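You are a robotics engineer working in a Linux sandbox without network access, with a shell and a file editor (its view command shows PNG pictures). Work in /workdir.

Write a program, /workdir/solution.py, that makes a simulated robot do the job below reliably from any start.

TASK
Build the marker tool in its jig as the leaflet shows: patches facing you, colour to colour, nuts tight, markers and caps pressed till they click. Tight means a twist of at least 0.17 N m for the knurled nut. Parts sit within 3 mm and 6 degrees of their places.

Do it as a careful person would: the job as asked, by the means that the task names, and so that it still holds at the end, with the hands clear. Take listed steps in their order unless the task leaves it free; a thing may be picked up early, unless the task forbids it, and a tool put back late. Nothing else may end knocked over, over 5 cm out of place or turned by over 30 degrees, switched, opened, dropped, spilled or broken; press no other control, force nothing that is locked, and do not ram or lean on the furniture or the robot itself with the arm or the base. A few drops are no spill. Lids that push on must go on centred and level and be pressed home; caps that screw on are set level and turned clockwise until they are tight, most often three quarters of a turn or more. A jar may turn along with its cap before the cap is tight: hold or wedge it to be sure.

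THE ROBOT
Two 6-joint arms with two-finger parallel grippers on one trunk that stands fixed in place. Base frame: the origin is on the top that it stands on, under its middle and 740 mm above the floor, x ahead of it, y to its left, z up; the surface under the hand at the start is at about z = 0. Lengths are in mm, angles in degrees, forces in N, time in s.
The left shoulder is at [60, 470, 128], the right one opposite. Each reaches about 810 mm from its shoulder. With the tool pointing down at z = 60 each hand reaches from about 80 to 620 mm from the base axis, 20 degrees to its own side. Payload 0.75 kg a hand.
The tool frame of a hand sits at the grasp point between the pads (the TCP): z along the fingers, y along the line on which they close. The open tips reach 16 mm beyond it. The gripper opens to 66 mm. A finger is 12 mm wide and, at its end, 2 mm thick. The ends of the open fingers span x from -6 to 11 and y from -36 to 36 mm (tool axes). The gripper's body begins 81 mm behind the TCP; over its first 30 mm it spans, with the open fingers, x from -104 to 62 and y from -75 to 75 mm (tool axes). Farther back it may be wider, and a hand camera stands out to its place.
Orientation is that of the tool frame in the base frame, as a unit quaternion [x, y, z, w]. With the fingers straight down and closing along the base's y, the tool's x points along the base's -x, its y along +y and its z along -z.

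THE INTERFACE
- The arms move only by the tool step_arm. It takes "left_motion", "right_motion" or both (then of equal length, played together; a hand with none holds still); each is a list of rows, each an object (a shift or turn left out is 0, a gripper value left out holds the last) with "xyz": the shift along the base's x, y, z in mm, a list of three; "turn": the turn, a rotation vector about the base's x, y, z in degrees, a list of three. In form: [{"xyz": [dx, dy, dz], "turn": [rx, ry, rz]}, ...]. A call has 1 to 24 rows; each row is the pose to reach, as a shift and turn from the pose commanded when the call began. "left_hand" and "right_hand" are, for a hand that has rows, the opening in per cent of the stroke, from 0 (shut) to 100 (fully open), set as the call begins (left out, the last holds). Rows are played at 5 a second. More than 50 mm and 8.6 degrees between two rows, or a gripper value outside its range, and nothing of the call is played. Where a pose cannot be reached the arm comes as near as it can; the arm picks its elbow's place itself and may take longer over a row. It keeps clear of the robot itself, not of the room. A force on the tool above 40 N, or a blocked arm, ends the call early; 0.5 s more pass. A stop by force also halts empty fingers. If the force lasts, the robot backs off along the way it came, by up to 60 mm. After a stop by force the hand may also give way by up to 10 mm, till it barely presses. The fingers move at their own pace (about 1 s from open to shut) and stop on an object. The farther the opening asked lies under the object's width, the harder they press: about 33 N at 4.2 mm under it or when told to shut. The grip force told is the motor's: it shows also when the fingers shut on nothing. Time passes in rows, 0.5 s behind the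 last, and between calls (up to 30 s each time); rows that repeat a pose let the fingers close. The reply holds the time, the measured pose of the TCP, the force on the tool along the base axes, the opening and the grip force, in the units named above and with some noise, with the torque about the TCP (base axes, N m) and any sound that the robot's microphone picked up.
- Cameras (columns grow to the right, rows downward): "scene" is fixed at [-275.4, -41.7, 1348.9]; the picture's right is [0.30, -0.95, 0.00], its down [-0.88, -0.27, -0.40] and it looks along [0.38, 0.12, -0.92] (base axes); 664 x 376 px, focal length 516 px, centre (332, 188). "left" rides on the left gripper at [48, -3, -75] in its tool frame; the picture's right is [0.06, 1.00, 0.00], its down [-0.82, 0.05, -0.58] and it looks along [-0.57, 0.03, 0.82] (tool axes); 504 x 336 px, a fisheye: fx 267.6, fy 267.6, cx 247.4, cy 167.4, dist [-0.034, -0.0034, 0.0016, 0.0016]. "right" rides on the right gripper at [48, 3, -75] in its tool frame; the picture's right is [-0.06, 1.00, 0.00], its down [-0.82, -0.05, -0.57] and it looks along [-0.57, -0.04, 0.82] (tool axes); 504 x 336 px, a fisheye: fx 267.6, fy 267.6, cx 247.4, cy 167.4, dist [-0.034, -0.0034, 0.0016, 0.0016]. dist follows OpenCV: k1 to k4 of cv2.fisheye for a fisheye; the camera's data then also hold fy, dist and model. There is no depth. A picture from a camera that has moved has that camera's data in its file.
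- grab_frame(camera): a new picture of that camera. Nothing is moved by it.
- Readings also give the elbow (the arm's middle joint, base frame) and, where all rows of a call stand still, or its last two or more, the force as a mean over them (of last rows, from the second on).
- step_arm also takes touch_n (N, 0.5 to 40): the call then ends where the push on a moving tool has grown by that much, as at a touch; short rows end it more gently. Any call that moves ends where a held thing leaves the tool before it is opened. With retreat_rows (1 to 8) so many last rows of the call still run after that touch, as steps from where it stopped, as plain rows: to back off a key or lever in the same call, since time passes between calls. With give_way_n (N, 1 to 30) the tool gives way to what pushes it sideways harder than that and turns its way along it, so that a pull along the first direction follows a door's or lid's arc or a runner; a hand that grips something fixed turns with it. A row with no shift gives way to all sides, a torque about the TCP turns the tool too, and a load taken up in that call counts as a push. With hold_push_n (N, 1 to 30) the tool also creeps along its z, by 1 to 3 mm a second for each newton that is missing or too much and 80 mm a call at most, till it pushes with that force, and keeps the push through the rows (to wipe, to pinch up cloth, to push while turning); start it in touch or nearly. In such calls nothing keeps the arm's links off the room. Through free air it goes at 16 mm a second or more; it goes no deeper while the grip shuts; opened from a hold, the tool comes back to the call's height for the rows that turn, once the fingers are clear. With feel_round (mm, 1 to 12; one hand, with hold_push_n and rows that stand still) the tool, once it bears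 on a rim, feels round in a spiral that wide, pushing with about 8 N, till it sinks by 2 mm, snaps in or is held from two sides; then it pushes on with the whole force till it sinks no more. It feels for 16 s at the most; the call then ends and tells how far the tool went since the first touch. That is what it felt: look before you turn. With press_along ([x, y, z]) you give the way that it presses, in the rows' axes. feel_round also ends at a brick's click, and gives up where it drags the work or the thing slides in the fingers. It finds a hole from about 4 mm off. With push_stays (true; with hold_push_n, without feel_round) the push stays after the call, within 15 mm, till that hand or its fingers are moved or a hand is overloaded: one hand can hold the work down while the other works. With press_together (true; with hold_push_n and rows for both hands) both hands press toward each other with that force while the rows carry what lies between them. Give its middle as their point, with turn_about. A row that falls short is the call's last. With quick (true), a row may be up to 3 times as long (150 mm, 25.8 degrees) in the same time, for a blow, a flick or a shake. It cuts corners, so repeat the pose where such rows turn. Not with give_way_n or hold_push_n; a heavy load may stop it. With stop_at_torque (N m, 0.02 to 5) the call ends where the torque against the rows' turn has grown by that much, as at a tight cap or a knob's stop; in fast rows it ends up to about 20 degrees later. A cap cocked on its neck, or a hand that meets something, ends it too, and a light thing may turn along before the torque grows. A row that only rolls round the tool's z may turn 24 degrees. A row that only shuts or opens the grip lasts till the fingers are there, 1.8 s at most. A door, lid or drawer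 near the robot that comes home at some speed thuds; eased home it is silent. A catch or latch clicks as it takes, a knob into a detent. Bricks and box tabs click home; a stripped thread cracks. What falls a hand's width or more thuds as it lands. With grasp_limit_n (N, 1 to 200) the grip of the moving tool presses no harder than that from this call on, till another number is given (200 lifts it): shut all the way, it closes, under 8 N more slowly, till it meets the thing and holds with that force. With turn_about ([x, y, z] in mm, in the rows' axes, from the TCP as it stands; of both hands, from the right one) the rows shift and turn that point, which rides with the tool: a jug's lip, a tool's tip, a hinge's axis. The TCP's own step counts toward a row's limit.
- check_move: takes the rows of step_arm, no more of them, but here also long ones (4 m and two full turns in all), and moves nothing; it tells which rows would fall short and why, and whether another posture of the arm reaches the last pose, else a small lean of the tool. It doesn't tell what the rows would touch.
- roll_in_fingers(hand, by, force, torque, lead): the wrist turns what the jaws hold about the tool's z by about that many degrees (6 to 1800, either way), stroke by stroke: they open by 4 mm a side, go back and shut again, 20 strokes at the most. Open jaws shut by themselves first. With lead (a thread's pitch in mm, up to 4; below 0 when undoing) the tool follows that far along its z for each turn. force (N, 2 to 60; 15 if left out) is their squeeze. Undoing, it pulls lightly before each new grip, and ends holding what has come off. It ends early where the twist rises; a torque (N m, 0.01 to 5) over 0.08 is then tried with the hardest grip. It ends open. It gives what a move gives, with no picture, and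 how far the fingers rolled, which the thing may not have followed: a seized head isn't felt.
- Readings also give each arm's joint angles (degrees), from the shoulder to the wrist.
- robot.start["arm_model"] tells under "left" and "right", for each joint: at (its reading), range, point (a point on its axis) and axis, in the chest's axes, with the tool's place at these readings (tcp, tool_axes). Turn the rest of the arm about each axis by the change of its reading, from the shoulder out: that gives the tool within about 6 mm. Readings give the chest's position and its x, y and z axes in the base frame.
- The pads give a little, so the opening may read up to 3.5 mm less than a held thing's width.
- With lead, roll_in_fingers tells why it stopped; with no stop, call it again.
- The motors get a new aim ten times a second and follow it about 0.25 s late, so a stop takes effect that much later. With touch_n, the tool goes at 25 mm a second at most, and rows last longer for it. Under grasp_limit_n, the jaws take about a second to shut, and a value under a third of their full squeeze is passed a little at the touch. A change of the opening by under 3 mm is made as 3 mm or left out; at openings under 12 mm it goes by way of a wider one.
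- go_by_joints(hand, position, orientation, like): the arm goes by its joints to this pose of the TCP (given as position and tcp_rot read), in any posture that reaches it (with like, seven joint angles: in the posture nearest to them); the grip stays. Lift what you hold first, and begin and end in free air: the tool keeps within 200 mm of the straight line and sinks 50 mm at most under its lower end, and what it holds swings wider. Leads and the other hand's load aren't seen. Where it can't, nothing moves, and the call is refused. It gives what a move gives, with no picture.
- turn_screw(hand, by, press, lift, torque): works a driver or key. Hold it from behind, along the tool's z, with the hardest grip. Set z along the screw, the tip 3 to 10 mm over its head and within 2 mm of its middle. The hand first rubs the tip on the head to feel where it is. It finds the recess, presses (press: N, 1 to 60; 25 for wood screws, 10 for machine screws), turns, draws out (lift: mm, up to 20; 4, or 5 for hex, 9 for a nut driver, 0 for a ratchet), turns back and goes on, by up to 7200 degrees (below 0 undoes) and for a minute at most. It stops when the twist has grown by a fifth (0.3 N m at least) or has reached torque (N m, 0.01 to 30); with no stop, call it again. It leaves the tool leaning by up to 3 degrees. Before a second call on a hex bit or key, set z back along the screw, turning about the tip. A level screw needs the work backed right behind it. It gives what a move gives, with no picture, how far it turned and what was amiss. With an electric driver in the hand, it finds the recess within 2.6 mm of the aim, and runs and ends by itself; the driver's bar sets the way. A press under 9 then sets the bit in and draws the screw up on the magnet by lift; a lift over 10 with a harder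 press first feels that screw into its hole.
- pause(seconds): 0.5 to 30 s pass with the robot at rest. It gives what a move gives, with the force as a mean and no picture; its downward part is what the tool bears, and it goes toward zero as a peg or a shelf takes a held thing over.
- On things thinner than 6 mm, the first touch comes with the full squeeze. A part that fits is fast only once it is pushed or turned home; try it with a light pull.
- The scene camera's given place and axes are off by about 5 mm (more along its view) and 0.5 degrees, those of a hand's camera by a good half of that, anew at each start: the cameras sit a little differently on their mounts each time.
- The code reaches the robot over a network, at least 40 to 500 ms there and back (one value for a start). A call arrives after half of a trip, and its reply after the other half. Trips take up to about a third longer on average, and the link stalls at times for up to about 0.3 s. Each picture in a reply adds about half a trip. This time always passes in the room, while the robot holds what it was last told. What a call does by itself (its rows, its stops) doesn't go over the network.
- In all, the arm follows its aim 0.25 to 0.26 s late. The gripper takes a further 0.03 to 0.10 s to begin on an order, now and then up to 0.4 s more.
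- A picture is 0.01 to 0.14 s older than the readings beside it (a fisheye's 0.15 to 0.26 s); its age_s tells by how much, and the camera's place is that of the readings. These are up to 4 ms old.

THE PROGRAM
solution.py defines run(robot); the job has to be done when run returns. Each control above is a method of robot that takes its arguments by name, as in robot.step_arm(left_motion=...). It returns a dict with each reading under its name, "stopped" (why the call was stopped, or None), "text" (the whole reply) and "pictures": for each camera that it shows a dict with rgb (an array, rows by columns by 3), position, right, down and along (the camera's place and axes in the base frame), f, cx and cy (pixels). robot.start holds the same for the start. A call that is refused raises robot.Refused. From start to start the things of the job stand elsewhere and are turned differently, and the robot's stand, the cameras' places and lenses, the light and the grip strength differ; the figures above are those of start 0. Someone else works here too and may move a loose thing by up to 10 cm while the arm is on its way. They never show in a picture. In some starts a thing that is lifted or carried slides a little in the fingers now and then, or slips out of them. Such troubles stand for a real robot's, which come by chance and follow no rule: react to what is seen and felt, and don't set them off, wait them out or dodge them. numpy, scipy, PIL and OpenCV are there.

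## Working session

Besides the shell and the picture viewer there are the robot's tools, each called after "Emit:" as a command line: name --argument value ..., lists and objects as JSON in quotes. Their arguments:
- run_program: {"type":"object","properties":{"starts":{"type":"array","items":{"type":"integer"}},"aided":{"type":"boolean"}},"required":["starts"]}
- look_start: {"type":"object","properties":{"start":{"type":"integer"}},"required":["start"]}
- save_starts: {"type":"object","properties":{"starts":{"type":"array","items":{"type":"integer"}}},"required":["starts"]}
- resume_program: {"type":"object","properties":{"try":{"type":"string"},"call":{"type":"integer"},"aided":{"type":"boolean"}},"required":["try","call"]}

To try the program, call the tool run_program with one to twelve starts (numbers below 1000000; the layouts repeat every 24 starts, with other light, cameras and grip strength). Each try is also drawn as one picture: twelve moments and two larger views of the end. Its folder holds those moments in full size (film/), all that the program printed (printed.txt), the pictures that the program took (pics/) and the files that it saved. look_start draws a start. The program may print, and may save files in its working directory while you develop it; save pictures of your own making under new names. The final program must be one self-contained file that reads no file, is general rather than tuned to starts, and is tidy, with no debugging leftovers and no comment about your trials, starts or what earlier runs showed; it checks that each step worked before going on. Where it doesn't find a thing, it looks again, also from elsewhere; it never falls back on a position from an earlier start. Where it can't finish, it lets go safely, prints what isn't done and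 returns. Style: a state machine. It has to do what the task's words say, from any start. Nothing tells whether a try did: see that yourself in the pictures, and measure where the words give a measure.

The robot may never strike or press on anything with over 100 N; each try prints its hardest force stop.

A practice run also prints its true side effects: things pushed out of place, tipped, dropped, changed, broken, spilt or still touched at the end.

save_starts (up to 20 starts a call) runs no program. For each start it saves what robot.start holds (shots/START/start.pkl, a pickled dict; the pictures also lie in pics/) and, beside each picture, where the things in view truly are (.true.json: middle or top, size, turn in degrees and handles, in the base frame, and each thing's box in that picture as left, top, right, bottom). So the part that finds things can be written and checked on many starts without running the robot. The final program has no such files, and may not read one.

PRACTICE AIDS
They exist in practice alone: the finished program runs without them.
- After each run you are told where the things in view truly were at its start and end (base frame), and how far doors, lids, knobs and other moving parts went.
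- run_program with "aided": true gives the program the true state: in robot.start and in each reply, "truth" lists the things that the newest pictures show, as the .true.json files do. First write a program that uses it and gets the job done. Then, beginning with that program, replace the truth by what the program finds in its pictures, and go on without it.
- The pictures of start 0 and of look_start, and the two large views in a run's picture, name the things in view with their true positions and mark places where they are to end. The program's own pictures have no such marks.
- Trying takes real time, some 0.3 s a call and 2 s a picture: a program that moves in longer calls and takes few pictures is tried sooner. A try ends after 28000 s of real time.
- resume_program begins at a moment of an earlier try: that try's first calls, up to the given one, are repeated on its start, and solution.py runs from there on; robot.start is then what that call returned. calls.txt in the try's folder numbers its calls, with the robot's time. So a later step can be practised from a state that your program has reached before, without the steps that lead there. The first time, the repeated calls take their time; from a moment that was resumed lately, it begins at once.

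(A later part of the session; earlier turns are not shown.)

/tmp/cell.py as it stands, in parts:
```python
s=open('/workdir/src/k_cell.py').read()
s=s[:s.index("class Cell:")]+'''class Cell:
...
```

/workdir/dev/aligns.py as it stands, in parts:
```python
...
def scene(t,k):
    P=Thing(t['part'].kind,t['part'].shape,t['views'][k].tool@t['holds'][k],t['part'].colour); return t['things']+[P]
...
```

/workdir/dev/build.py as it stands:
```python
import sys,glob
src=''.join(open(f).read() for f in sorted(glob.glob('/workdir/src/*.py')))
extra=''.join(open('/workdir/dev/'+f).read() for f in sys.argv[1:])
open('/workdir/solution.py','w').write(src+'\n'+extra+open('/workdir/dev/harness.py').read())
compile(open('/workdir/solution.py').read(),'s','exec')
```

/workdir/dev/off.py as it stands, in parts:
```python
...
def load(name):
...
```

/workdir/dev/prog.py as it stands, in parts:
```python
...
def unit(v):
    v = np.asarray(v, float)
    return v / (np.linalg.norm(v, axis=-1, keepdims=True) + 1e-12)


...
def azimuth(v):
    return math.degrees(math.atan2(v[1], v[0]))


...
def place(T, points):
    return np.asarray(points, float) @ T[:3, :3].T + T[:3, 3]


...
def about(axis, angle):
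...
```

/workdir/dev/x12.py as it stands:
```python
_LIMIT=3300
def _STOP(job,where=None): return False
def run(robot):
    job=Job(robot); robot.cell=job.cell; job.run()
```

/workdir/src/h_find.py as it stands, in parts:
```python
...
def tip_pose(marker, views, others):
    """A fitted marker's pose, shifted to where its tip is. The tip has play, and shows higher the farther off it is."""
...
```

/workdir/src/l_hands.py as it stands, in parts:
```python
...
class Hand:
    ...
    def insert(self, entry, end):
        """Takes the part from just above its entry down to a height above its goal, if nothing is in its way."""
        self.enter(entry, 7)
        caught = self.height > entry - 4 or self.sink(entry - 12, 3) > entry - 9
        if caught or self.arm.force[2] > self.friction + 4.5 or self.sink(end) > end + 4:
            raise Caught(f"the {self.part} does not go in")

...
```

```bash
cd /workdir && python3 dev/build.py x12.py && cat > /tmp/c7.py <<'EOF'
import sys,io,contextlib; sys.path.insert(0,'/workdir/dev')
from aligns import *
T=[t for f in sorted(glob.glob('/workdir/runs/06[1245]*/aligns.pkl')) for t in pickle.load(open(f,'rb')) if t['kind']=='cap']
rows=[]
for t in T[int(sys.argv[1])::2]:
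    A=t['anchor']; v=t['views'][-1]; ax=about(2,azimuth(A.middle-v.eye)); oth=[x for x in scene(t,1) if x is not A]
    el=np.degrees(np.arcsin(unit(v.eye-place(t['goal'],(0,0,15)))[2]))
    with contextlib.redirect_stdout(io.StringIO()): F=tip_pose(A,t['views'],oth)
    rows.append((t['run'],t['name'],t['ok'],el,(t['aim']+t['miss'])@ax,(F[:3,3]-A.T[:3,3])@ax))
    for v in t['views']: v.cache.clear()
pickle.dump(rows,open('/tmp/c7_%s.pkl'%sys.argv[1],'wb'))
EOF
(timeout 500 python3 /tmp/c7.py 0 & timeout 500 python3 /tmp/c7.py 1; wait); python3 - <<'EOF'
import pickle,numpy as np
R=pickle.load(open('/tmp/c7_0.pkl','rb'))+pickle.load(open('/tmp/c7_1.pkl','rb'))
d=np.array([(r[4]-r[5])[:2] for r in R]); ok=np.array([r[2] for r in R]); el=np.array([r[3] for r in R]); n=np.hypot(*d.T)
print(len(R),np.percentile(el,[0,10,50,90,100]))
for a,b in((0,.5),(.5,.8),(.8,1.1),(1.1,1.5),(1.5,2),(2,3),(3,9)):
    m=(n>=a)&(n<b); print(a,b,m.sum(),ok[m].sum())
print(d[ok].mean(0),d[ok].std(0))
for r in R:
    if r[3]>45: print(r)
EOF
```

```text
187 [18.94194765 21.6535754  29.49768152 68.72484435 78.7324825 ]
0 0.5 40 33
0.5 0.8 27 14
0.8 1.1 13 6
1.1 1.5 27 5
1.5 2 30 6
2 3 39 1
3 9 11 1
[0.10768748 0.04175531] [0.85907313 0.31703685]
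('061_start206', 'purple cap', False, np.float64(70.92731251331296), array([1.32178881, 0.02177969, 0.07      ]), array([ 1.51465824, -0.79319625,  0.        ]))
('061_start206', 'purple cap', False, np.float64(70.36755559289544), array([ 0.26851075,  0.73491631, -0.77      ]), array([-1.82405302, -0.5801132 ,  0.        ]))
('061_start206', 'purple cap', False, np.float64(71.0735552589428), array([ 1.13522808, -0.36353433, -0.17      ]), array([-1.24427361,  0.12123423,  0.        ]))
('061_start206', 'purple cap', True, np.float64(70.40101367180435), array([-1.13578008, -1.2227034 ,  0.12      ]), array([ 2.11807317, -1.31156789,  0.        ]))
('061_start206', 'orange cap', False, np.float64(78.32763402212615), array([1.00708436, 0.13409356, 0.52      ]), array([-3.        , -0.11222309,  0.        ]))
('061_start206', 'orange cap', False, np.float64(78.39622977068325), array([ 2.06275944,  1.26855173, -0.37      ]), array([-1.73174444, -0.0883095 ,  0.        ]))
('061_start208', 'teal cap', False, np.float64(69.27950837032715), array([ 0.78609673, -1.021446  ,  0.13      ]), array([-0.95901736, -0.06072692,  0.        ]))
('061_start208', 'teal cap', False, np.float64(70.31058365505119), array([ 1.8004322 , -0.06514531,  0.25      ]), array([0.08816069, 0.62223454, 0.        ]))
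('061_start208', 'teal cap', False, np.float64(69.31627574563812), array([ 1.26803952, -0.97091492,  0.25      ]), array([-0.7045961 ,  0.03356214,  0.        ]))
('061_start208', 'orange cap', True, np.float64(70.38095615693354), array([1.98743733, 2.45586906, 0.99      ]), array([3.        , 1.50933207, 0.        ]))
('061_start206', 'purple cap', False, np.float64(70.98442271947738), array([1.0428747 , 0.88051823, 0.14      ]), array([-1.19207822,  0.88931063,  0.        ]))
('061_start206', 'purple cap', False, np.float64(71.62261323183591), array([ 2.17941398,  0.63612475, -1.01      ]), array([-0.24176082,  0.40003572,  0.        ]))
('061_start206', 'purple cap', False, np.float64(71.36998344984345), array([1.69077569, 0.02602995, 0.32      ]), array([-1.34000731,  0.57969561,  0.        ]))
('061_start206', 'orange cap', False, np.float64(78.73248249960128), array([ 1.36497293, -0.51502322,  0.19      ]), array([-2.02004048, -0.02779635,  0.        ]))
('061_start206', 'orange cap', False, np.float64(77.63188733769407), array([0.3309073 , 0.05477551, 0.18      ]), array([3.        , 0.36944109, 0.        ]))
('061_start208', 'teal cap', False, np.float64(69.42891449815319), array([ 0.77767994, -1.01134263,  0.63      ]), array([-0.56790681,  0.12228987,  0.        ]))
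('061_start208', 'teal cap', False, np.float64(68.97566728388529), array([-0.00558965,  1.14628476, -0.49      ]), array([-0.89103204, -0.44218973,  0.        ]))
('061_start208', 'teal cap', False, np.float64(69.15571158807919), array([0.5525604 , 0.79270234, 0.19      ]), array([-0.4419488 , -0.00878865,  0.        ]))
('061_start208', 'teal cap', True, np.float64(68.55762905602758), array([-0.78674296, -0.46511882, -0.13      ]), array([-0.61059959,  0.0271565 ,  0.        ]))
('061_start208', 'orange cap', False, np.float64(70.40690417120334), array([ 1.21179611,  0.34051458, -0.16      ]), array([2.8338969 , 1.03686898, 0.        ]))
```

```bash
cd /workdir && cp -r src v/src_066 && python3 dev/build.py x12.py && python3 -c "import ast;ast.parse(open('solution.py').read())"
```

```text
(no output)
```

Emit:
run_program --starts '[240,242,243,244,246,249,250,252,254,256,260,261]'

```text
start 240: the program ran to its end; ended at 1524 s after 808 calls; force stops 0; side effects: none; picture: runs/066_start240/film.png
truly, at the start (base frame, mm): tool housing middle [371.0, 185.0, 49.0], turned -38.0 degrees; retaining plate middle [347.0, 407.0, 21.0], turned -103.0 degrees; coil spring middle [459.0, 439.0, 15.0], turned 84.0 degrees; orange plunger middle [114.0, 226.0, 25.0], turned -125.0 degrees; coil spring middle [138.0, 169.0, 15.0], turned 105.0 degrees; purple plunger middle [80.0, 184.0, 25.0], turned 4.0 degrees; coil spring middle [437.0, 308.0, 15.0], turned 117.0 degrees; teal plunger middle [196.0, 422.0, 25.0], turned -100.0 degrees; orange marker middle [393.0, -56.0, 69.0], turned 83.0 degrees; orange marker cap middle [153.0, 15.0, 8.0], turned 56.0 degrees; purple marker middle [386.0, -107.0, 69.0], turned 83.0 degrees; purple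 marker cap middle [212.0, 181.0, 18.0], turned -14.0 degrees; teal marker middle [399.0, -4.0, 69.0], turned 83.0 degrees; teal marker cap middle [62.0, -86.0, 8.0], turned -103.0 degrees; knurled nut middle [238.0, -160.0, 8.0], turned -166.0 degrees; knurled nut middle [366.0, -189.0, 8.0], turned -94.0 degrees
truly, at the end (base frame, mm): tool housing middle [220.0, 165.0, 59.0], turned -90.0 degrees; retaining plate middle [220.0, 165.0, 95.0], turned 90.0 degrees; orange plunger middle [219.0, 194.0, 81.0], turned -122.0 degrees; purple plunger middle [220.0, 164.0, 81.0], turned 34.0 degrees; teal plunger middle [220.0, 134.0, 81.0], turned -171.0 degrees; orange marker middle [219.0, 194.0, 127.0], turned 31.0 degrees; orange marker cap middle [219.0, 194.0, 175.0], turned -15.0 degrees; purple marker middle [220.0, 164.0, 127.0], turned 1.0 degrees; purple marker cap middle [220.0, 164.0, 175.0], turned -59.0 degrees; teal marker middle [220.0, 134.0, 127.0], turned 76.0 degrees; teal marker cap middle [220.0, 134.0, 175.0], turned 0.0 degrees; knurled nut middle [220.0, 99.0, 108.0], turned 135.0 degrees; knurled nut middle [220.0, 231.0, 108.0], turned 1.0 degrees; contour slice middle [275.0, -360.0, 31.0], turned -91.0 degrees; contour slice middle [385.0, -360.0, 43.0], turned -89.0 degrees; peg board middle [317.0, 413.0, 10.0], turned -103.0 degrees
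aligned [ 0.21 -0.13  0.45] [ 0.25  0.4  -0.39]
  enter 13 [ 1.24 -0.45 12.3   1.1   1.43 -0.38] [-1.3  1.3  2. ]
  sink 8 [-0.36 -0.22  7.9  -0.06 -0.08 -0.07] [ 9.  -7.5 -1.1]
  sink 4 [-0.34  0.78  3.51  0.22  0.09 -0.22] [-0.5  0.5  3.6]
  sink -1 [-1.15  0.72  0.39 -0.01  0.05 -0.15] [ 2.5 -1.8  7.9]
  press 10 [-1.72 -0.44 -0.07 -0.36  0.51  0.04] [ 2.02 -0.66 14.74] None
  HEARD snap
  press 16 [-1.48 -0.76 -1.03 -0.24  0.84  0.08] [ 1.65  0.24 19.51] None
  drift [0. 0. 0.] 0.0
  check [ 0.93 -2.52  0.03  0.28  0.18 -0.  ] 0.72
[733 t=1375] purple cap
  inspect orange cap [150.46  13.     7.97] [-0.56 -0.83  0.01] 2 0.98
orange cap left aside cost 4.2 lean 100 35.2 35.2
  pick orange cap [ 0.05 -0.34 -1.1   0.6  -0.41 -0.3 ] 1.07
  pick orange cap [ 0.14  0.07  0.11  0.12 -0.08  0.11] 1.07
  grip 14.4 [ 0.3   0.99 -1.11 -0.07  0.12 -0.23]
  hold [-0.39  0.33  0.13 -0.03  0.12  0.16] 0.77 14.4 1
  hold [-0.36  0.32  0.1  -0.01  0.08  0.07] 0.74 14.4 2
  sink -0.3 [-0.06  0.16  0.45  0.06 -0.03 -0.17] [ 1.2 -1.9  5.9]
[757 t=1425] orange cap
  inspect orange cap [359.3  159.65   6.9 ] [-0.07  1.    0.  ] 2 0.0
trouble: the orange cap is not where it was thought to be
[764 t=1442] orange cap
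  found orange cap [349.77 161.19   8.92]
[772 t=1454] orange cap
  inspect orange cap [349.83 161.     8.41] [0.01 1.   0.01] 2 0.98
orange cap left  cost 13.6 lean 55 35.2 35.2
  pick orange cap [-0.63  0.36 -0.38 -0.25  0.    0.38] 1.03
  pick orange cap [ 0.02 -0.05  0.18  0.1  -0.   -0.04] 1.04
  grip 14.1 [-0.2  -0.41  0.14  0.22  0.22 -0.14]
  hold [ 0.25  1.03  0.28 -0.59 -0.45  0.87] 0.8 14.1 1
  hold [ 0.2   0.83  0.45 -0.45 -0.47  0.67] 0.75 14.1 2
  anchor [0.   2.   3.26] 0.6
  anchor goal [ 1.16 -2.01  0.  ] 4.09
  hold [ 0.22  0.8   0.45 -0.45 -0.46  0.67] 0.73 14.1 3
  anchor [0.   2.02 3.29] 0.55
  anchor goal [ 1.12 -2.06  0.  ] 4.5
  aligned [-0.08 -0.18  0.55] [-0.2   0.32 -0.52]
  enter 13 [ 1.2  -0.64 12.6   0.41  1.7  -0.56] [-2.2  2.8  1.7]
  sink 8 [ 0.04  0.17  7.76  0.05  0.36 -0.18] [ 9.9 -3.9  0.1]
  sink 4 [-0.58  0.25  5.63 -0.28 -0.1  -0.42] [ 2.5 -0.9  3.7]
  sink -1 [-0.35 -0.74  0.63 -0.7  -0.02 -0.02] [ 1.5 -0.7  5.8]
  press 10 [-0.57 -1.95  0.24 -0.89  0.76  0.45] [ 0.59  0.97 14.67] None
  HEARD snap
  press 16 [-0.7  -1.65 -0.66 -0.87  0.95  0.66] [-0.24  1.25 17.69] None
  drift [ 0.4  -0.93  0.52] 0.55
  check [ 1.35  0.21  0.01 -0.21  0.04 -0.  ] 0.71
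[807 t=1518] orange cap
the marker tool is built
real 1364 s cpu 178 s

start 242: the program ran to its end; ended at 1229 s after 715 calls; force stops 0; side effects: none; picture: runs/066_start242/film.png
truly, at the start (base frame, mm): tool housing middle [402.0, 161.0, 49.0], turned 169.0 degrees; retaining plate middle [393.0, 430.0, 21.0], turned -67.0 degrees; coil spring middle [171.0, 155.0, 15.0], turned 155.0 degrees; orange plunger middle [528.0, 539.0, 25.0], turned 155.0 degrees; coil spring middle [173.0, 358.0, 15.0], turned 122.0 degrees; purple plunger middle [120.0, 267.0, 25.0], turned 130.0 degrees; coil spring middle [516.0, 466.0, 15.0], turned 14.0 degrees; teal plunger middle [439.0, 243.0, 25.0], turned -77.0 degrees; orange marker middle [405.0, -19.0, 69.0], turned 96.0 degrees; orange marker cap middle [258.0, -62.0, 8.0], turned 118.0 degrees; purple marker middle [411.0, -70.0, 69.0], turned 96.0 degrees; purple marker cap middle [308.0, 66.0, 8.0], turned -36.0 degrees; teal marker middle [399.0, 33.0, 69.0], turned 96.0 degrees; teal marker cap middle [105.0, 3.0, 8.0], turned 72.0 degrees; knurled nut middle [204.0, 58.0, 8.0], turned -116.0 degrees; knurled nut middle [430.0, -145.0, 8.0], turned 127.0 degrees
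truly, at the end (base frame, mm): tool housing middle [270.0, 215.0, 59.0], turned -90.0 degrees; retaining plate middle [271.0, 215.0, 95.0], turned -90.0 degrees; orange plunger middle [271.0, 244.0, 81.0], turned 102.0 degrees; purple plunger middle [270.0, 214.0, 81.0], turned 111.0 degrees; teal plunger middle [271.0, 185.0, 81.0], turned -141.0 degrees; orange marker middle [271.0, 244.0, 127.0], turned 101.0 degrees; orange marker cap middle [271.0, 244.0, 175.0], turned 57.0 degrees; purple marker middle [270.0, 214.0, 127.0], turned 60.0 degrees; purple marker cap middle [270.0, 214.0, 175.0], turned 145.0 degrees; teal marker middle [271.0, 185.0, 127.0], turned 91.0 degrees; teal marker cap middle [271.0, 185.0, 175.0], turned -139.0 degrees; knurled nut middle [270.0, 281.0, 108.0], turned -135.0 degrees; knurled nut middle [270.0, 149.0, 108.0], turned -126.0 degrees; peg board middle [365.0, 418.0, 10.0], turned -67.0 degrees; clamp bar middle [368.0, -541.0, 8.0], turned -91.0 degrees; contour slice middle [325.0, -310.0, 31.0], turned -91.0 degrees
.16] 0.76 48.2 2
  sink -0.3 [ 0.27 -1.29  1.73 -0.27 -0.03 -0.14] [-3.9 -2.3 19.1]
[637 t=1092] purple cap
  inspect purple cap [115.95 159.09   8.45] [-0.03 -1.    0.  ] 2 0.69
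purple cap left  cost 12.7 lean 55 35.2 35.2
  pick purple cap [ 0.4  -0.14  0.31  0.12 -0.    0.95] 1.01
  pick purple cap [-0.03  0.1   0.28  0.12 -0.    0.05] 1.03
  grip 14.2 [-0.62 -0.63  0.58 -0.44 -0.18  0.07]
  hold [-0.7   0.3  -0.37  0.1  -0.18 -0.14] 0.74 14.2 1
  hold [-0.64  0.43 -0.31 -0.06 -0.15  0.09] 0.68 14.2 2
  anchor [-0.    2.06  1.82] 0.57
  anchor goal [ 2.   -0.51  0.  ] 4.41
  hold [-0.61  0.5  -0.28 -0.02 -0.14  0.03] 0.63 14.2 3
  anchor [0.   2.06 2.01] 0.5
  anchor goal [ 1.94 -0.69  0.  ] 4.5
  aligned [ 0.32  0.2  -0.  ] [ 0.07  0.46 -0.53]
  enter 13 [ 1.66 -0.06 13.02  0.43  1.81 -0.73] [-2.4  0.2  1.3]
  sink 8 [ 0.53 -0.5   8.4  -0.27  0.24 -0.01] [ 9.  -1.1  0.9]
  sink 4 [-0.2  -0.91  3.71 -0.06 -0.   -0.05] [1.3 0.8 4.7]
  sink -1 [ 0.01 -1.12  0.33 -0.44 -0.06  0.1 ] [ 0.4 -0.7  4.4]
  press 10 [ 0.95 -1.8  -0.39 -0.9   0.49  0.52] [-0.54 -0.33 12.27] None
  HEARD snap
  press 16 [ 1.11 -1.76 -1.23 -0.69  0.72  0.66] [ 0.42  0.42 15.58] None
  drift [ 1.36 -0.38  0.1 ] 0.55
  check [ 0.58 -0.11 -0.2  -0.22  0.1  -0.  ] 0.54
[673 t=1150] purple cap
  inspect orange cap [254.63 -65.21   7.36] [-0.46  0.89 -0.  ] 2 0.9
orange cap left  cost 14.4 lean 55 35.2 35.2
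  pick orange cap [-0.93 -0.58  0.28  0.2   0.1  -0.04] 1.03
  pick orange cap [ 0.11 -0.18  0.43 -0.26 -0.14 -0.03] 1.05
  grip 14.4 [-0.65  0.49 -0.43  0.06  0.14  0.02]
  hold [ 0.72  0.35 -0.18  0.1   0.23 -0.14] 0.78 14.4 1
  hold [ 0.71  0.43 -0.11  0.01  0.24 -0.02] 0.72 14.4 2
  anchor [0.   2.28 1.59] 0.5
  anchor goal [ 2.08 -0.95  0.  ] 4.43
  hold [ 0.76  0.48 -0.16 -0.05  0.3   0.07] 0.67 14.4 3
  anchor [0.   2.6  1.49] 0.53
  anchor goal [ 2.38 -1.08  0.  ] 4.5
  aligned [-0.04  0.18 -0.54] [-0.18  0.22 -0.88]
  enter 13 [ 0.98  0.04 12.85  0.13  1.48 -0.79] [-1.6  0.1  2.7]
  sink 8 [-0.69  0.58  7.22  0.13  0.19 -0.18] [ 8.7 -0.8  0.3]
  sink 4 [-0.74  0.26  3.   -0.09 -0.02 -0.3 ] [ 1.2 -0.4  3.8]
  sink -1 [-0.35 -0.77  0.   -0.32 -0.1  -0.23] [0.8 0.1 6.8]
  press 10 [-0.26 -1.66 -0.61 -0.75  0.37  0.27] [ 0.24  0.66 14.36] None
  HEARD snap
  press 16 [-0.41 -1.63 -1.59 -0.7   0.82  0.59] [-1.81  1.65 15.9 ] None
  drift [ 0.08 -0.21 -0.11] 0.57
  check [ 2.11 -0.71 -0.06 -0.39  0.06 -0.  ] 0.6
[714 t=1224] orange cap
the marker tool is built
real 1225 s cpu 163 s

start 243: the program ran to its end; ended at 966 s after 495 calls; force stops 0; side effects: head nut is still touched; picture: runs/066_start243/film.png
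truly, at the start (base frame, mm): tool housing middle [405.0, 240.0, 49.0], turned 66.0 degrees; retaining plate middle [346.0, 455.0, 21.0], turned -90.0 degrees; coil spring middle [108.0, 318.0, 15.0], turned -109.0 degrees; orange plunger middle [439.0, 446.0, 25.0], turned 24.0 degrees; coil spring middle [205.0, 583.0, 15.0], turned 71.0 degrees; purple plunger middle [410.0, 391.0, 25.0], turned 24.0 degrees; coil spring middle [216.0, 464.0, 15.0], turned -175.0 degrees; teal plunger middle [528.0, 526.0, 25.0], turned -178.0 degrees; orange marker middle [346.0, -59.0, 69.0], turned 88.0 degrees; orange marker cap middle [272.0, 186.0, 18.0], turned -166.0 degrees; purple marker middle [345.0, -111.0, 69.0], turned 88.0 degrees; purple marker cap middle [377.0, 111.0, 8.0], turned -145.0 degrees; teal marker middle [348.0, -8.0, 69.0], turned 88.0 degrees; teal marker cap middle [164.0, 208.0, 8.0], turned 63.0 degrees; knurled nut middle [182.0, 82.0, 8.0], turned 176.0 degrees; knurled nut middle [414.0, 3.0, 8.0], turned 62.0 degrees
truly, at the end (base frame, mm): tool housing middle [270.0, 215.0, 59.0], turned -90.0 degrees; retaining plate middle [271.0, 214.0, 95.0], turned -90.0 degrees; orange plunger middle [271.0, 244.0, 81.0], turned -82.0 degrees; purple plunger middle [270.0, 214.0, 81.0], turned -101.0 degrees; teal plunger middle [270.0, 185.0, 81.0], turned 94.0 degrees; orange marker middle [346.0, -59.0, 69.0], turned 88.0 degrees; orange marker cap middle [142.0, -4.0, 8.0], turned -92.0 degrees; purple marker middle [345.0, -111.0, 69.0], turned 88.0 degrees; purple marker cap middle [377.0, 111.0, 8.0], turned -145.0 degrees; teal marker middle [348.0, -8.0, 69.0], turned 88.0 degrees; teal marker cap middle [164.0, 208.0, 8.0], turned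 63.0 degrees; knurled nut middle [270.0, 281.0, 108.0], turned 176.0 degrees; knurled nut middle [309.0, 465.0, 243.0], turned 21.0 degrees; peg board middle [315.0, 455.0, 10.0], turned -90.0 degrees; clamp bar middle [368.0, -541.0, 8.0], turned -91.0 degrees; contour slice middle [325.0, -310.0, 31.0], turned -91.0 degrees
-0.    3.62  0.92  1.06  0.06] [-1.9  4.4  0.9]
  nudge 3.74 [0.57 3.5  3.41] [ 5.02 -9.37  0.36]
  nudge 7.93 [1.01 7.7  3.52] [ 4.91 -9.69  0.31]
trouble: the nut does not go onto its stud
  hold [-0.83  0.32 -2.15  1.25 -0.93 -0.02] 0.55 21.1 3
  drift [0.46 0.08 3.33] 0.83
  anchor [ 0.03 -0.04  0.32] 0.85
  anchor goal [-0.19  0.11  3.65] 3.96
  hold [-0.84  0.33 -2.18  1.22 -0.97 -0.02] 0.56 21.1 3
  drift [0.52 0.08 3.47] 0.85
  anchor [-0.01 -0.02  0.18] 0.86
  anchor goal [-0.13  0.05  3.65] 3.98
  aligned [-0.04  0.27  0.01] [ 0.32  0.18 -0.2 ]
  enter 4 [ 0.11  0.61  3.15  0.84  0.52 -0.23] [-3.3  5.7 -1.4]
  nudge 4.34 [0.06 4.03 4.12] [ 5.58 -9.89  0.59]
  nudge 8.3 [0.06 7.9  5.03] [ 5.28 -9.46  0.32]
trouble: the nut does not go onto its stud
  hold [-0.84  0.33 -2.18  1.22 -0.97 -0.02] 0.56 21.1 3
  drift [0.33 0.22 3.51] 0.83
  anchor [ 0.04 -0.    0.35] 0.84
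  anchor goal [-0.06 -0.67  3.9 ] 3.86
  hold [-0.84  0.35 -2.18  1.19 -0.96 -0.02] 0.56 21.1 3
  drift [0.52 0.05 3.65] 0.84
  anchor [-0.05 -0.02  0.15] 0.85
  anchor goal [ 0.02 -0.92  3.85] 3.88
  aligned [-0.84  0.04 -0.09] [0.41 0.56 0.03]
  enter 4 [-0.49 -0.73  4.68  0.61  0.73  0.06] [-1.6  3.6  0.4]
  nudge 4.99 [0.16 4.98 4.28] [ 4.6  -9.97  0.29]
  nudge 7.87 [-0.89  7.83  4.83] [ 4.95 -9.25 -0.48]
trouble: the nut does not go onto its stud
  hold [-0.84  0.36 -2.2   1.17 -0.97 -0.02] 0.56 21.1 3
  drift [ 0.6  -0.03  3.94] 0.81
  anchor [-0.12 -0.01  0.36] 0.83
  anchor goal [-0.01  0.9   4.34] 2.6
  hold [-0.85  0.36 -2.2   1.13 -0.99 -0.02] 0.56 21.1 3
  drift [ 0.55 -0.11  3.93] 0.84
  anchor [-0.11 -0.01  0.18] 0.85
  anchor goal [-0.05  0.82  4.14] 3.5
  aligned [-0.15  0.34 -0.44] [0.71 0.33 0.2 ]
  enter 4 [-0.32  0.24  4.44  1.07  0.5   0.23] [-3.3  3.6  1.7]
  nudge 4.87 [-1.05  3.81  6.72] [ 5.09 -9.42  0.35]
  nudge 8.33 [-1.86  7.3   6.49] [ 5.21 -9.35  0.58]
trouble: the nut does not go onto its stud
trouble: the left arm has no free way
trouble: the left arm has no free way
trouble: the left arm has no free way
trouble: the left arm has no free way
trouble: the left arm has no free way
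trouble: the left arm has no free way
trouble: the left arm has no free way
trouble: the left arm has no free way
trouble: the left arm has no free way
trouble: the left arm has no free way
trouble: the left arm has no free way
trouble: the left arm has no free way
not done: nut, teal marker, purple marker, orange marker, teal cap, purple cap, orange cap
real 1016 s cpu 137 s

start 244: the program ran to its end; ended at 1589 s after 794 calls; force stops 0; side effects: none; picture: runs/066_start244/film.png
truly, at the start (base frame, mm): tool housing middle [109.0, 228.0, 49.0], turned 86.0 degrees; retaining plate middle [305.0, 416.0, 21.0], turned -101.0 degrees; coil spring middle [396.0, 266.0, 15.0], turned 88.0 degrees; orange plunger middle [178.0, 40.0, 25.0], turned 145.0 degrees; coil spring middle [258.0, 173.0, 25.0], turned -133.0 degrees; purple plunger middle [347.0, 94.0, 25.0], turned 100.0 degrees; coil spring middle [40.0, 265.0, 15.0], turned 154.0 degrees; teal plunger middle [398.0, 179.0, 25.0], turned -136.0 degrees; orange marker middle [253.0, -139.0, 69.0], turned 85.0 degrees; orange marker cap middle [369.0, -83.0, 8.0], turned 59.0 degrees; purple marker middle [249.0, -191.0, 69.0], turned 85.0 degrees; purple marker cap middle [301.0, -153.0, 8.0], turned -28.0 degrees; teal marker middle [258.0, -88.0, 69.0], turned 85.0 degrees; teal marker cap middle [506.0, -104.0, 8.0], turned -175.0 degrees; knurled nut middle [293.0, 257.0, 8.0], turned 59.0 degrees; knurled nut middle [108.0, 17.0, 8.0], turned 75.0 degrees
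truly, at the end (base frame, mm): tool housing middle [220.0, 164.0, 59.0], turned -90.0 degrees; retaining plate middle [219.0, 164.0, 95.0], turned 90.0 degrees; orange plunger middle [219.0, 194.0, 81.0], turned 148.0 degrees; purple plunger middle [219.0, 164.0, 81.0], turned 64.0 degrees; teal plunger middle [219.0, 134.0, 81.0], turned 167.0 degrees; orange marker middle [219.0, 194.0, 127.0], turned 31.0 degrees; orange marker cap middle [219.0, 194.0, 175.0], turned 62.0 degrees; purple marker middle [219.0, 164.0, 127.0], turned -14.0 degrees; purple marker cap middle [219.0, 164.0, 175.0], turned 118.0 degrees; teal marker middle [219.0, 135.0, 127.0], turned 108.0 degrees; teal marker cap middle [219.0, 135.0, 175.0], turned 0.0 degrees; knurled nut middle [219.0, 99.0, 108.0], turned -45.0 degrees; knurled nut middle [219.0, 231.0, 108.0], turned 4.0 degrees; contour slice middle [275.0, -360.0, 31.0], turned -91.0 degrees; contour slice middle [385.0, -360.0, 43.0], turned -89.0 degrees; peg board middle [275.0, 422.0, 10.0], turned -101.0 degrees
89 -0.04 -0.52  0.11  0.17 -0.59] 0.76 14.3 1
  hold [-0.89  0.07 -0.55  0.07  0.18 -0.41] 0.77 14.3 2
  sink -0.3 [-0.22  0.56  2.01  0.4   0.03  0.47] [ 0.7  2.9 11.9]
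[721 t=1442] purple cap
  inspect purple cap [119.19   3.07   9.04] [ 0.71 -0.71  0.  ] 1 0.9
purple cap left  cost 16.5 lean 65 35.2 27.2
  pick purple cap [-0.26  0.24  1.18 -0.02 -0.02  0.31] 1.03
  pick purple cap [ 0.18 -0.01  0.39  0.02  0.02 -0.08] 1.04
  grip 14.3 [-1.21 -0.73  1.16  0.14 -0.37  0.1 ]
  hold [-0.24  0.45 -0.73 -0.17  0.37  0.35] 0.7 14.3 1
  hold [-0.09  0.54 -0.79 -0.22  0.31  0.46] 0.74 14.3 2
  anchor [-0.    0.58  1.01] 0.57
  anchor goal [ 0.83 -0.37  0.  ] 2.13
  hold [-0.09  0.54 -0.77 -0.23  0.32  0.48] 0.76 14.3 3
  anchor [0.   0.43 0.99] 0.55
  anchor goal [ 0.8  -0.23  0.  ] 3.86
  aligned [ 0.01  0.06 -0.02] [-0.01  0.71 -0.39]
  enter 13 [ 0.64 -0.59 12.66  0.65  1.72 -0.35] [-7.2  5.6 -0.6]
  sink 8 [ 1.15 -1.87  8.09 -0.16  0.04  0.06] [10.1 -6.5  0.3]
  sink 4 [ 1.12 -1.67  5.72 -0.23 -0.39 -0.12] [ 4.4 -2.4  1.8]
  sink -1 [ 0.73 -2.03  0.46 -0.36 -0.15 -0.07] [ 1.5 -1.2  8. ]
  HEARD snap
  press 10 [-0.11 -3.2  -0.29 -0.58  0.66  0.12] [-1.38  1.63 13.74] None
  drift [0. 0. 0.] 0.0
  check [ 0.17 -0.25 -0.44  0.25  0.29  0.  ] 0.76
[754 t=1502] purple cap
  inspect orange cap [367.92 -84.04   8.78] [-0.51 -0.86  0.02] 2 1.05
orange cap left  cost 14.4 lean 55 35.2 35.2
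  pick orange cap [ 0.16  0.08 -0.83  0.81 -0.49  0.12] 1.04
  pick orange cap [-0.27  0.02 -0.02 -0.36  0.22 -0.04] 1.01
  grip 14.6 [ 1.98 -0.84 -1.94  0.24  0.16  0.28]
  hold [-1.    0.5  -0.43 -0.27 -0.43  0.4 ] 0.79 14.6 1
  hold [-0.98  0.55 -0.37 -0.32 -0.37  0.48] 0.73 14.6 2
  anchor [0.   0.85 0.37] 0.61
  anchor goal [1.36 0.63 0.  ] 3.88
  hold [-0.94  0.58 -0.4  -0.34 -0.35  0.51] 0.69 14.6 3
  anchor [0.   0.68 0.56] 0.56
  anchor goal [1.12 0.58 0.  ] 4.25
  aligned [-0.16  0.31 -0.02] [ 0.27  0.49 -0.1 ]
  enter 13 [ 0.51 -0.29 12.94  0.86  1.63 -0.35] [-1.3  0.   0.9]
  sink 8 [ 0.52  0.41  8.72 -0.03 -0.26 -0.31] [ 9.  -4.1 -0.2]
  sink 4 [ 0.38  0.44  4.43 -0.02  0.04 -0.27] [1.8 1.  4. ]
  sink -1 [-0.22 -0.51  0.05 -0.4   0.   -0.21] [1.3 0.7 5.6]
  press 10 [-1.01 -1.37 -0.4  -0.78  0.27 -0.11] [ 1.31  1.31 13.22] None
  HEARD snap
  press 16 [-1.32 -1.56 -0.99 -0.77  0.57 -0.07] [ 0.47 -0.24 16.19] None
  drift [-0.79  0.    0.04] 0.56
  check [ 1.72 -0.22 -0.45 -0.44 -0.07  0.  ] 0.62
[793 t=1582] orange cap
the marker tool is built
real 1375 s cpu 171 s

start 246: the program ran to its end; ended at 1392 s after 804 calls; force stops 0; side effects: none; picture: runs/066_start246/film.png
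truly, at the start (base frame, mm): tool housing middle [389.0, 203.0, 49.0], turned 162.0 degrees; retaining plate middle [346.0, 455.0, 21.0], turned -90.0 degrees; coil spring middle [457.0, 531.0, 15.0], turned 92.0 degrees; orange plunger middle [415.0, 63.0, 25.0], turned 130.0 degrees; coil spring middle [348.0, 305.0, 15.0], turned -84.0 degrees; purple plunger middle [506.0, 502.0, 25.0], turned -117.0 degrees; coil spring middle [148.0, 342.0, 15.0], turned -1.0 degrees; teal plunger middle [431.0, 430.0, 25.0], turned -66.0 degrees; orange marker middle [407.0, -69.0, 69.0], turned 104.0 degrees; orange marker cap middle [231.0, 2.0, 8.0], turned -98.0 degrees; purple marker middle [420.0, -120.0, 69.0], turned 104.0 degrees; purple marker cap middle [166.0, -76.0, 8.0], turned 23.0 degrees; teal marker middle [395.0, -19.0, 69.0], turned 104.0 degrees; teal marker cap middle [72.0, 124.0, 8.0], turned -125.0 degrees; knurled nut middle [174.0, 210.0, 8.0], turned -11.0 degrees; knurled nut middle [149.0, 99.0, 8.0], turned 35.0 degrees
truly, at the end (base frame, mm): tool housing middle [270.0, 215.0, 59.0], turned -90.0 degrees; retaining plate middle [270.0, 215.0, 95.0], turned -90.0 degrees; orange plunger middle [270.0, 244.0, 81.0], turned -12.0 degrees; purple plunger middle [270.0, 215.0, 81.0], turned 150.0 degrees; teal plunger middle [270.0, 185.0, 81.0], turned -162.0 degrees; orange marker middle [270.0, 244.0, 127.0], turned 105.0 degrees; orange marker cap middle [270.0, 244.0, 175.0], turned 104.0 degrees; purple marker middle [270.0, 215.0, 127.0], turned -15.0 degrees; purple marker cap middle [270.0, 215.0, 175.0], turned 63.0 degrees; teal marker middle [270.0, 185.0, 127.0], turned 105.0 degrees; teal marker cap middle [270.0, 185.0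, 175.0], turned -89.0 degrees; knurled nut middle [270.0, 149.0, 108.0], turned 49.0 degrees; knurled nut middle [270.0, 281.0, 108.0], turned 42.0 degrees; peg board middle [315.0, 455.0, 10.0], turned -90.0 degrees; clamp bar middle [368.0, -541.0, 8.0], turned -91.0 degrees; contour slice middle [325.0, -310.0, 31.0], turned -91.0 degrees
[2.05 0.19 0.  ] 4.28
  hold [-0.55  0.73 -0.32 -0.26 -0.06  0.38] 0.59 14.2 3
  anchor [-0.    2.08  1.39] 0.4
  anchor goal [ 2.11 -0.16  0.  ] 4.28
  aligned [0.16 0.1  0.7 ] [ 0.09  0.72 -0.11]
  enter 13 [ 1.48  0.02 12.01  0.57  2.06 -0.54] [-5.4  0.5 -0.7]
  sink 8 [ 0.44  0.68  7.66 -0.06 -0.19 -0.32] [ 8.9 -1.8  0.7]
  sink 4 [ 0.82  0.29  3.46  0.06 -0.61 -0.42] [0.7 1.5 4.3]
  sink -1 [ 0.34 -0.75 -0.09 -0.15 -0.25 -0.34] [0.7 0.7 6.1]
  press 10 [ 0.66 -1.71 -0.53 -0.73  0.03 -0.16] [ 0.05  0.59 13.86] None
  press 16 [ 0.68 -1.65 -0.73 -0.64  0.17 -0.06] [-1.1   0.99 17.38] None
  HEARD snap
  press 22 [ 0.97 -1.83 -1.73 -0.6   0.46  0.15] [-2.9   2.63 20.5 ] None
  drift [ 1.12  0.05 -0.12] 0.44
  check [ 1.4  -0.12 -0.17 -0.2   0.25 -0.  ] 0.45
[744 t=1292] purple cap
  inspect orange cap [231.6    1.19   8.6 ] [-0.14 -0.99  0.  ] 2 0.7
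orange cap left aside cost 3.5 lean 90 35.2 35.2
  pick orange cap [ 0.51 -0.59 -0.52 -0.14  0.02 -0.28] 0.69
  pick orange cap [ 0.29  0.08  0.16 -0.   -0.   -0.15] 0.74
  grip 14.4 [-0.55  0.36  0.01 -0.   -0.4  -0.14]
  hold [ 0.79  0.14  0.36 -0.   -0.28 -0.56] 0.67 14.4 1
  hold [ 0.74 -0.08  0.52 -0.   -0.4  -0.69] 0.64 14.4 2
  sink -0.3 [-0.62  0.64  1.35  0.25 -0.05  0.24] [ 0.7 -0.2 11. ]
[768 t=1334] orange cap
  inspect orange cap [120.67 161.22   8.96] [ 0.01 -1.   -0.  ] 2 0.68
orange cap left  cost 12.1 lean 55 35.2 35.2
  pick orange cap [ 0.96  0.03  0.03  0.11  0.   -0.18] 0.75
  pick orange cap [-0.12  0.36 -0.26  0.12  0.    0.28] 0.76
  grip 14.2 [-0.36  0.5   0.4  -0.25  0.09 -0.  ]
  hold [-0.68  0.56 -0.52 -0.24 -0.09  0.35] 0.74 14.2 1
  hold [-0.63  0.48 -0.52 -0.2   0.01  0.28] 0.7 14.2 2
  anchor [-0.    1.55  0.98] 0.54
  anchor goal [0.96 1.42 0.  ] 4.52
  hold [-0.62  0.41 -0.52 -0.21  0.02  0.3 ] 0.67 14.2 3
  anchor [-0.    1.57  1.1 ] 0.51
  anchor goal [1.06 1.31 0.  ] 4.53
  aligned [ 0.01  0.24 -0.4 ] [0.33 0.57 0.05]
  enter 13 [ 0.64 -0.48 13.    0.73  2.04  0.05] [-1.3  3.2 -0.3]
  sink 8 [ 0.18  0.05  9.14  0.01 -0.18 -0.35] [ 7.8 -1.6  2.3]
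  sink 4 [ 0.58  0.12  3.92 -0.01 -0.1  -0.24] [2.2 2.2 4.3]
  sink -1 [ 0.45  0.03  0.22  0.02 -0.05 -0.22] [0.6 1.8 5.2]
  press 10 [ 0.64 -0.71 -1.16 -0.32  0.2   0.08] [ 0.31 -0.13 11.79] None
  HEARD snap
  press 16 [ 0.1  -0.81 -2.08 -0.19  0.42  0.08] [-2.57  3.52 15.35] None
  drift [1.3  0.07 0.24] 0.3
  check [ 0.53  1.33  0.07 -0.03  0.18  0.  ] 0.57
[803 t=1388] orange cap
the marker tool is built
real 1339 s cpu 175 s

start 249: the program ran to its end; ended at 1592 s after 903 calls; force stops 0; side effects: none; picture: runs/066_start249/film.png
truly, at the start (base frame, mm): tool housing middle [297.0, 197.0, 50.0], turned -170.0 degrees; retaining plate middle [362.0, 357.0, 21.0], turned -85.0 degrees; coil spring middle [471.0, 394.0, 15.0], turned -152.0 degrees; orange plunger middle [373.0, 111.0, 25.0], turned -126.0 degrees; coil spring middle [210.0, 297.0, 10.0], turned 175.0 degrees; purple plunger middle [532.0, 439.0, 25.0], turned 92.0 degrees; coil spring middle [199.0, 17.0, 15.0], turned -132.0 degrees; teal plunger middle [264.0, 535.0, 25.0], turned 165.0 degrees; orange marker middle [364.0, -85.0, 69.0], turned 98.0 degrees; orange marker cap middle [122.0, -114.0, 8.0], turned -155.0 degrees; purple marker middle [371.0, -137.0, 69.0], turned 98.0 degrees; purple marker cap middle [483.0, -212.0, 8.0], turned 40.0 degrees; teal marker middle [357.0, -34.0, 69.0], turned 98.0 degrees; teal marker cap middle [331.0, 51.0, 8.0], turned -81.0 degrees; knurled nut middle [283.0, 119.0, 8.0], turned 53.0 degrees; knurled nut middle [89.0, 56.0, 8.0], turned 158.0 degrees
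truly, at the end (base frame, mm): tool housing middle [220.0, 165.0, 59.0], turned -90.0 degrees; retaining plate middle [220.0, 165.0, 95.0], turned -90.0 degrees; orange plunger middle [220.0, 195.0, 81.0], turned -165.0 degrees; purple plunger middle [220.0, 164.0, 81.0], turned -58.0 degrees; teal plunger middle [220.0, 135.0, 81.0], turned 134.0 degrees; orange marker middle [220.0, 195.0, 127.0], turned 48.0 degrees; orange marker cap middle [220.0, 195.0, 175.0], turned 43.0 degrees; purple marker middle [220.0, 164.0, 127.0], turned 1.0 degrees; purple marker cap middle [220.0, 164.0, 175.0], turned 76.0 degrees; teal marker middle [220.0, 135.0, 127.0], turned 105.0 degrees; teal marker cap middle [220.0, 135.0, 175.0], turned -136.0 degrees; knurled nut middle [220.0, 99.0, 108.0], turned -18.0 degrees; knurled nut middle [220.0, 231.0, 108.0], turned 47.0 degrees; contour slice middle [275.0, -360.0, 31.0], turned -91.0 degrees; contour slice middle [385.0, -360.0, 43.0], turned -89.0 degrees; spacer block middle [420.0, -495.0, 8.0], turned -2.0 degrees
.5 3
  anchor [-0.   -0.37 -0.57] 0.59
  anchor goal [0.08 2.04 0.  ] 4.31
  aligned [-0.15  0.1  -0.07] [ 0.31 -0.03 -0.76]
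  enter 13 [ 1.09 -0.69 13.12  0.89  0.78 -0.88] [-2.5  1.1  2.4]
  sink 8 [-0.53  0.02  8.43  0.06  0.15 -0.41] [ 7.6 -4.6  0.7]
  sink 4 [ 0.7   0.64  4.71  0.18 -0.34  0.09] [0.8 1.4 4.3]
  sink -1 [-0.73  0.46 -0.64 -0.01 -0.13 -0.11] [1.3 0.8 5.3]
  press 10 [-0.56 -0.52 -1.12 -0.41  0.34  0.13] [-1.   -0.11 11.16] None
  press 16 [-0.87 -1.12 -1.3  -0.54  0.95  0.39] [-3.14  1.76 14.88] None
  HEARD snap
  press 22 [-0.53 -0.99 -2.32 -0.37  0.89  0.32] [-2.49  2.86 17.82] None
  drift [ 0.92 -0.17  0.05] 0.53
  check [ 1.63 -0.25  0.55  0.01  0.6  -0.  ] 0.36
[839 t=1473] purple cap
  inspect orange cap [ 123.93 -112.24    7.64] [0.91 0.42 0.02] 2 1.07
orange cap right aside cost 4.0 lean 90 35.2 35.2
  pick orange cap [-0.75 -0.35 -0.43 -0.48  1.02  0.01] 1.1
  pick orange cap [-0.21 -0.36 -0.05  0.08 -0.18  0.08] 0.97
  grip 14.5 [ 0.7  -0.67 -0.64 -0.14  0.55  0.01]
  hold [-0.26  0.41 -0.42  0.   -0.23  0.19] 0.75 14.5 1
  hold [-0.26  0.44 -0.43  0.   -0.15  0.23] 0.74 14.5 2
  sink -0.3 [ 0.67  0.05  0.64 -0.05  0.03 -0.13] [2.1 2.2 8.9]
[864 t=1521] orange cap
  inspect orange cap [140.62 -17.98   5.18] [ 1. -0.  0.] 2 0.99
orange cap left  cost 14.6 lean 55 35.2 35.2
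  pick orange cap [-0.47 -0.48  1.9  -0.   -0.19  0.23] 1.05
  pick orange cap [ 0.02 -0.01  0.04 -0.   -0.21 -0.03] 1.07
  grip 14.3 [-0.54 -0.77  0.98  0.18 -0.21  0.02]
  hold [-0.69 -0.12 -0.24  0.09 -0.47 -0.13] 0.78 14.3 1
  hold [-0.6  -0.06 -0.28  0.01 -0.39 -0.02] 0.71 14.3 2
  anchor [ 0.   -0.49 -0.04] 0.6
  anchor goal [0.31 1.61 0.  ] 4.05
  hold [-0.58  0.   -0.3  -0.01 -0.38  0.02] 0.68 14.3 3
  anchor [-0.   -0.14  0.33] 0.53
  anchor goal [0.46 1.19 0.  ] 4.05
  aligned [ 0.23  0.2  -0.36] [-0.42  0.5  -0.57]
  enter 13 [ 1.21 -0.66 12.05  0.1   1.84 -0.66] [-5.5  2.6  0.2]
  sink 8 [-0.04  0.36  8.06 -0.1   0.13 -0.06] [ 8.7 -2.9  0.5]
  sink 4 [ 0.75 -0.15  4.63 -0.02 -0.   -0.1 ] [0.7 0.8 3.2]
  sink -1 [ 0.26  0.15 -0.2  -0.1   0.05 -0.23] [1.2 1.  4.1]
  press 10 [-0.12 -1.06 -0.87 -0.25  0.44 -0.12] [ 0.72  1.27 10.67] None
  press 16 [-0.01 -2.03 -1.23 -0.47  0.73  0.11] [ 0.04  2.22 15.86] None
  HEARD snap
  press 22 [-0.63 -2.42 -2.22 -0.46  1.03  0.15] [-0.77  1.7  19.22] None
  drift [ 0.17  0.07 -0.04] 0.54
  check [-0.22  1.08 -0.9  -0.19 -0.01 -0.  ] 0.62
[902 t=1586] orange cap
the marker tool is built
real 1416 s cpu 182 s

start 250: the program ran to its end; ended at 1375 s after 788 calls; force stops 0; side effects: none; picture: runs/066_start250/film.png
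truly, at the start (base frame, mm): tool housing middle [129.0, 220.0, 49.0], turned 85.0 degrees; retaining plate middle [253.0, 444.0, 21.0], turned -64.0 degrees; coil spring middle [463.0, 528.0, 15.0], turned -76.0 degrees; orange plunger middle [361.0, 69.0, 25.0], turned -170.0 degrees; coil spring middle [388.0, 306.0, 15.0], turned 165.0 degrees; purple plunger middle [380.0, 250.0, 25.0], turned 37.0 degrees; coil spring middle [255.0, 196.0, 25.0], turned 168.0 degrees; teal plunger middle [408.0, 485.0, 25.0], turned -169.0 degrees; orange marker middle [433.0, -61.0, 69.0], turned 91.0 degrees; orange marker cap middle [236.0, -225.0, 8.0], turned 179.0 degrees; purple marker middle [434.0, -113.0, 69.0], turned 91.0 degrees; purple marker cap middle [300.0, 5.0, 8.0], turned -165.0 degrees; teal marker middle [432.0, -9.0, 69.0], turned 91.0 degrees; teal marker cap middle [234.0, -33.0, 8.0], turned 142.0 degrees; knurled nut middle [394.0, 118.0, 8.0], turned 76.0 degrees; knurled nut middle [116.0, -82.0, 8.0], turned 159.0 degrees
truly, at the end (base frame, mm): tool housing middle [270.0, 165.0, 59.0], turned -90.0 degrees; retaining plate middle [270.0, 164.0, 95.0], turned -90.0 degrees; orange plunger middle [270.0, 194.0, 81.0], turned 105.0 degrees; purple plunger middle [271.0, 165.0, 81.0], turned -23.0 degrees; teal plunger middle [270.0, 134.0, 81.0], turned 127.0 degrees; orange marker middle [270.0, 193.0, 127.0], turned 62.0 degrees; orange marker cap middle [270.0, 191.0, 176.0], turned 75.0 degrees; purple marker middle [271.0, 165.0, 127.0], turned 4.0 degrees; purple marker cap middle [271.0, 165.0, 175.0], turned 70.0 degrees; teal marker middle [270.0, 134.0, 127.0], turned 90.0 degrees; teal marker cap middle [270.0, 134.0, 175.0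], turned -136.0 degrees; knurled nut middle [270.0, 231.0, 108.0], turned 1.0 degrees; knurled nut middle [270.0, 99.0, 108.0], turned 79.0 degrees; contour slice middle [325.0, -360.0, 31.0], turned -91.0 degrees; peg board middle [225.0, 430.0, 10.0], turned -64.0 degrees; thumb nut middle [235.0, -350.0, 8.0], turned 90.0 degrees
6  0.38] 0.73 14.4 2
  anchor [-0.    0.99  1.98] 0.59
  anchor goal [ 0.92 -0.37  0.  ] 5.01
  hold [-0.92  0.33 -0.39 -0.22 -0.67  0.33] 0.66 14.4 3
  anchor [-0.    1.1   1.81] 0.66
  anchor goal [ 1.06 -0.28  0.  ] 5.26
  aligned [-0.1  -0.3   0.43] [ 0.09  0.5  -0.04]
  enter 13 [ 0.96 -0.26 11.65  1.01  1.88 -0.05] [-5.5  3.  -0.5]
  sink 8 [ 0.37 -0.63  7.87  0.17 -0.16 -0.09] [10.8 -4.   1.8]
  sink 4 [ 0.21 -0.11  4.12 -0.01 -0.07  0.06] [1.4 0.1 5.9]
  sink -1 [ 0.18 -0.59  0.67 -0.18  0.1   0.19] [1.7 1.5 6.2]
  press 10 [ 0.04 -2.15  0.52 -0.59  0.57  0.44] [-3.39  0.97 14.04] None
  HEARD snap
  press 16 [-0.13 -2.36 -0.7  -0.61  0.86  0.48] [-3.99  1.69 17.71] None
  drift [ 0.75 -0.88  0.34] 0.55
  check [ 0.54 -0.02 -0.26 -0.26 -0.06 -0.  ] 0.6
[727 t=1254] purple cap
  inspect orange cap [ 238.71 -225.36    7.74] [-1.    0.02  0.  ] 2 1.15
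orange cap right aside cost 8.9 lean 90 66 66
  pick orange cap [ 0.08  0.61  0.53 -0.   -0.2   0.25] 1.15
  pick orange cap [ 0.   -0.11 -0.03  0.    0.08 -0.04] 1.13
  grip 48.2 [ 0.59 -0.2  -0.53  0.49 -0.01  0.15]
  hold [ 0.36  0.01 -1.35 -0.09 -0.    0.15] 0.84 48.2 1
  hold [ 0.35  0.01 -1.33 -0.12 -0.    0.22] 0.84 48.2 2
  sink -0.3 [-0.05  0.39  2.84 -0.2   0.22  0.04] [ 3.2  5.7 11.7]
[751 t=1302] orange cap
  inspect orange cap [160.87   0.51   8.26] [0. 1. 0.] 2 1.02
orange cap left  cost 16.1 lean 55 35.2 35.2
  pick orange cap [ 0.17  0.12  0.09 -0.1   0.    0.19] 1.02
  pick orange cap [-0.05 -0.09  0.03 -0.01 -0.   -0.02] 1.06
  grip 14.2 [-0.96  0.1  -0.83  0.25  0.28 -0.17]
  hold [-0.01  0.01  0.02 -0.    0.01  0.01] 0.85 14.2 1
  hold [-0.02  0.02  0.14 -0.04  0.02  0.06] 0.77 14.2 2
  anchor [0.   0.51 1.44] 0.54
  anchor goal [0.62 0.03 0.  ] 5.13
  hold [ 0.01  0.11  0.14 -0.09  0.04  0.11] 0.73 14.2 3
  anchor [-0.    0.77  1.91] 0.6
  anchor goal [ 0.63 -0.45  0.  ] 5.16
  aligned [ 0.07 -0.42  0.27] [ 0.14  0.19 -0.36]
  enter 13 [ 0.89 -1.18 13.13  0.62  1.36 -0.53] [-1.8 -0.1  2.3]
  sink 8 [-0.79 -0.82  8.55 -0.1   0.08 -0.25] [10.4 -4.2  1.1]
  sink 4 [-0.53  0.58  3.45  0.02  0.31 -0.07] [1.3 0.3 5.3]
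  sink -1 [-0.67 -1.15  1.11 -0.7   0.05 -0.03] [1.7 0.7 7. ]
  press 10 [-1.58 -2.57  0.75 -0.67  0.72  0.2 ] [-0.02  1.78 14.69] None
  HEARD snap
  press 16 [-1.55 -2.78 -0.26 -0.7   0.88  0.32] [-2.37  2.51 17.25] None
  drift [-0.68 -0.29  0.12] 0.57
  check [ 1.88 -0.29  0.8  -0.04  0.01 -0.  ] 0.71
[787 t=1369] orange cap
the marker tool is built
real 1295 s cpu 171 s

start 252: the program ran to its end; ended at 1806 s after 1100 calls; force stops 0; side effects: none; picture: runs/066_start252/film.png
truly, at the start (base frame, mm): tool housing middle [334.0, 108.0, 49.0], turned -87.0 degrees; retaining plate middle [251.0, 372.0, 21.0], turned -95.0 degrees; coil spring middle [181.0, 501.0, 15.0], turned -14.0 degrees; orange plunger middle [416.0, 8.0, 25.0], turned -58.0 degrees; coil spring middle [228.0, 206.0, 25.0], turned -110.0 degrees; purple plunger middle [374.0, 276.0, 25.0], turned 12.0 degrees; coil spring middle [314.0, 228.0, 15.0], turned -117.0 degrees; teal plunger middle [388.0, 552.0, 25.0], turned -152.0 degrees; orange marker middle [324.0, -116.0, 69.0], turned 93.0 degrees; orange marker cap middle [298.0, -175.0, 16.0], turned -88.0 degrees; purple marker middle [326.0, -168.0, 69.0], turned 93.0 degrees; purple marker cap middle [417.0, 80.0, 8.0], turned 29.0 degrees; teal marker middle [321.0, -64.0, 69.0], turned 93.0 degrees; teal marker cap middle [117.0, -127.0, 8.0], turned 169.0 degrees; knurled nut middle [430.0, -106.0, 8.0], turned 143.0 degrees; knurled nut middle [489.0, -152.0, 8.0], turned -85.0 degrees
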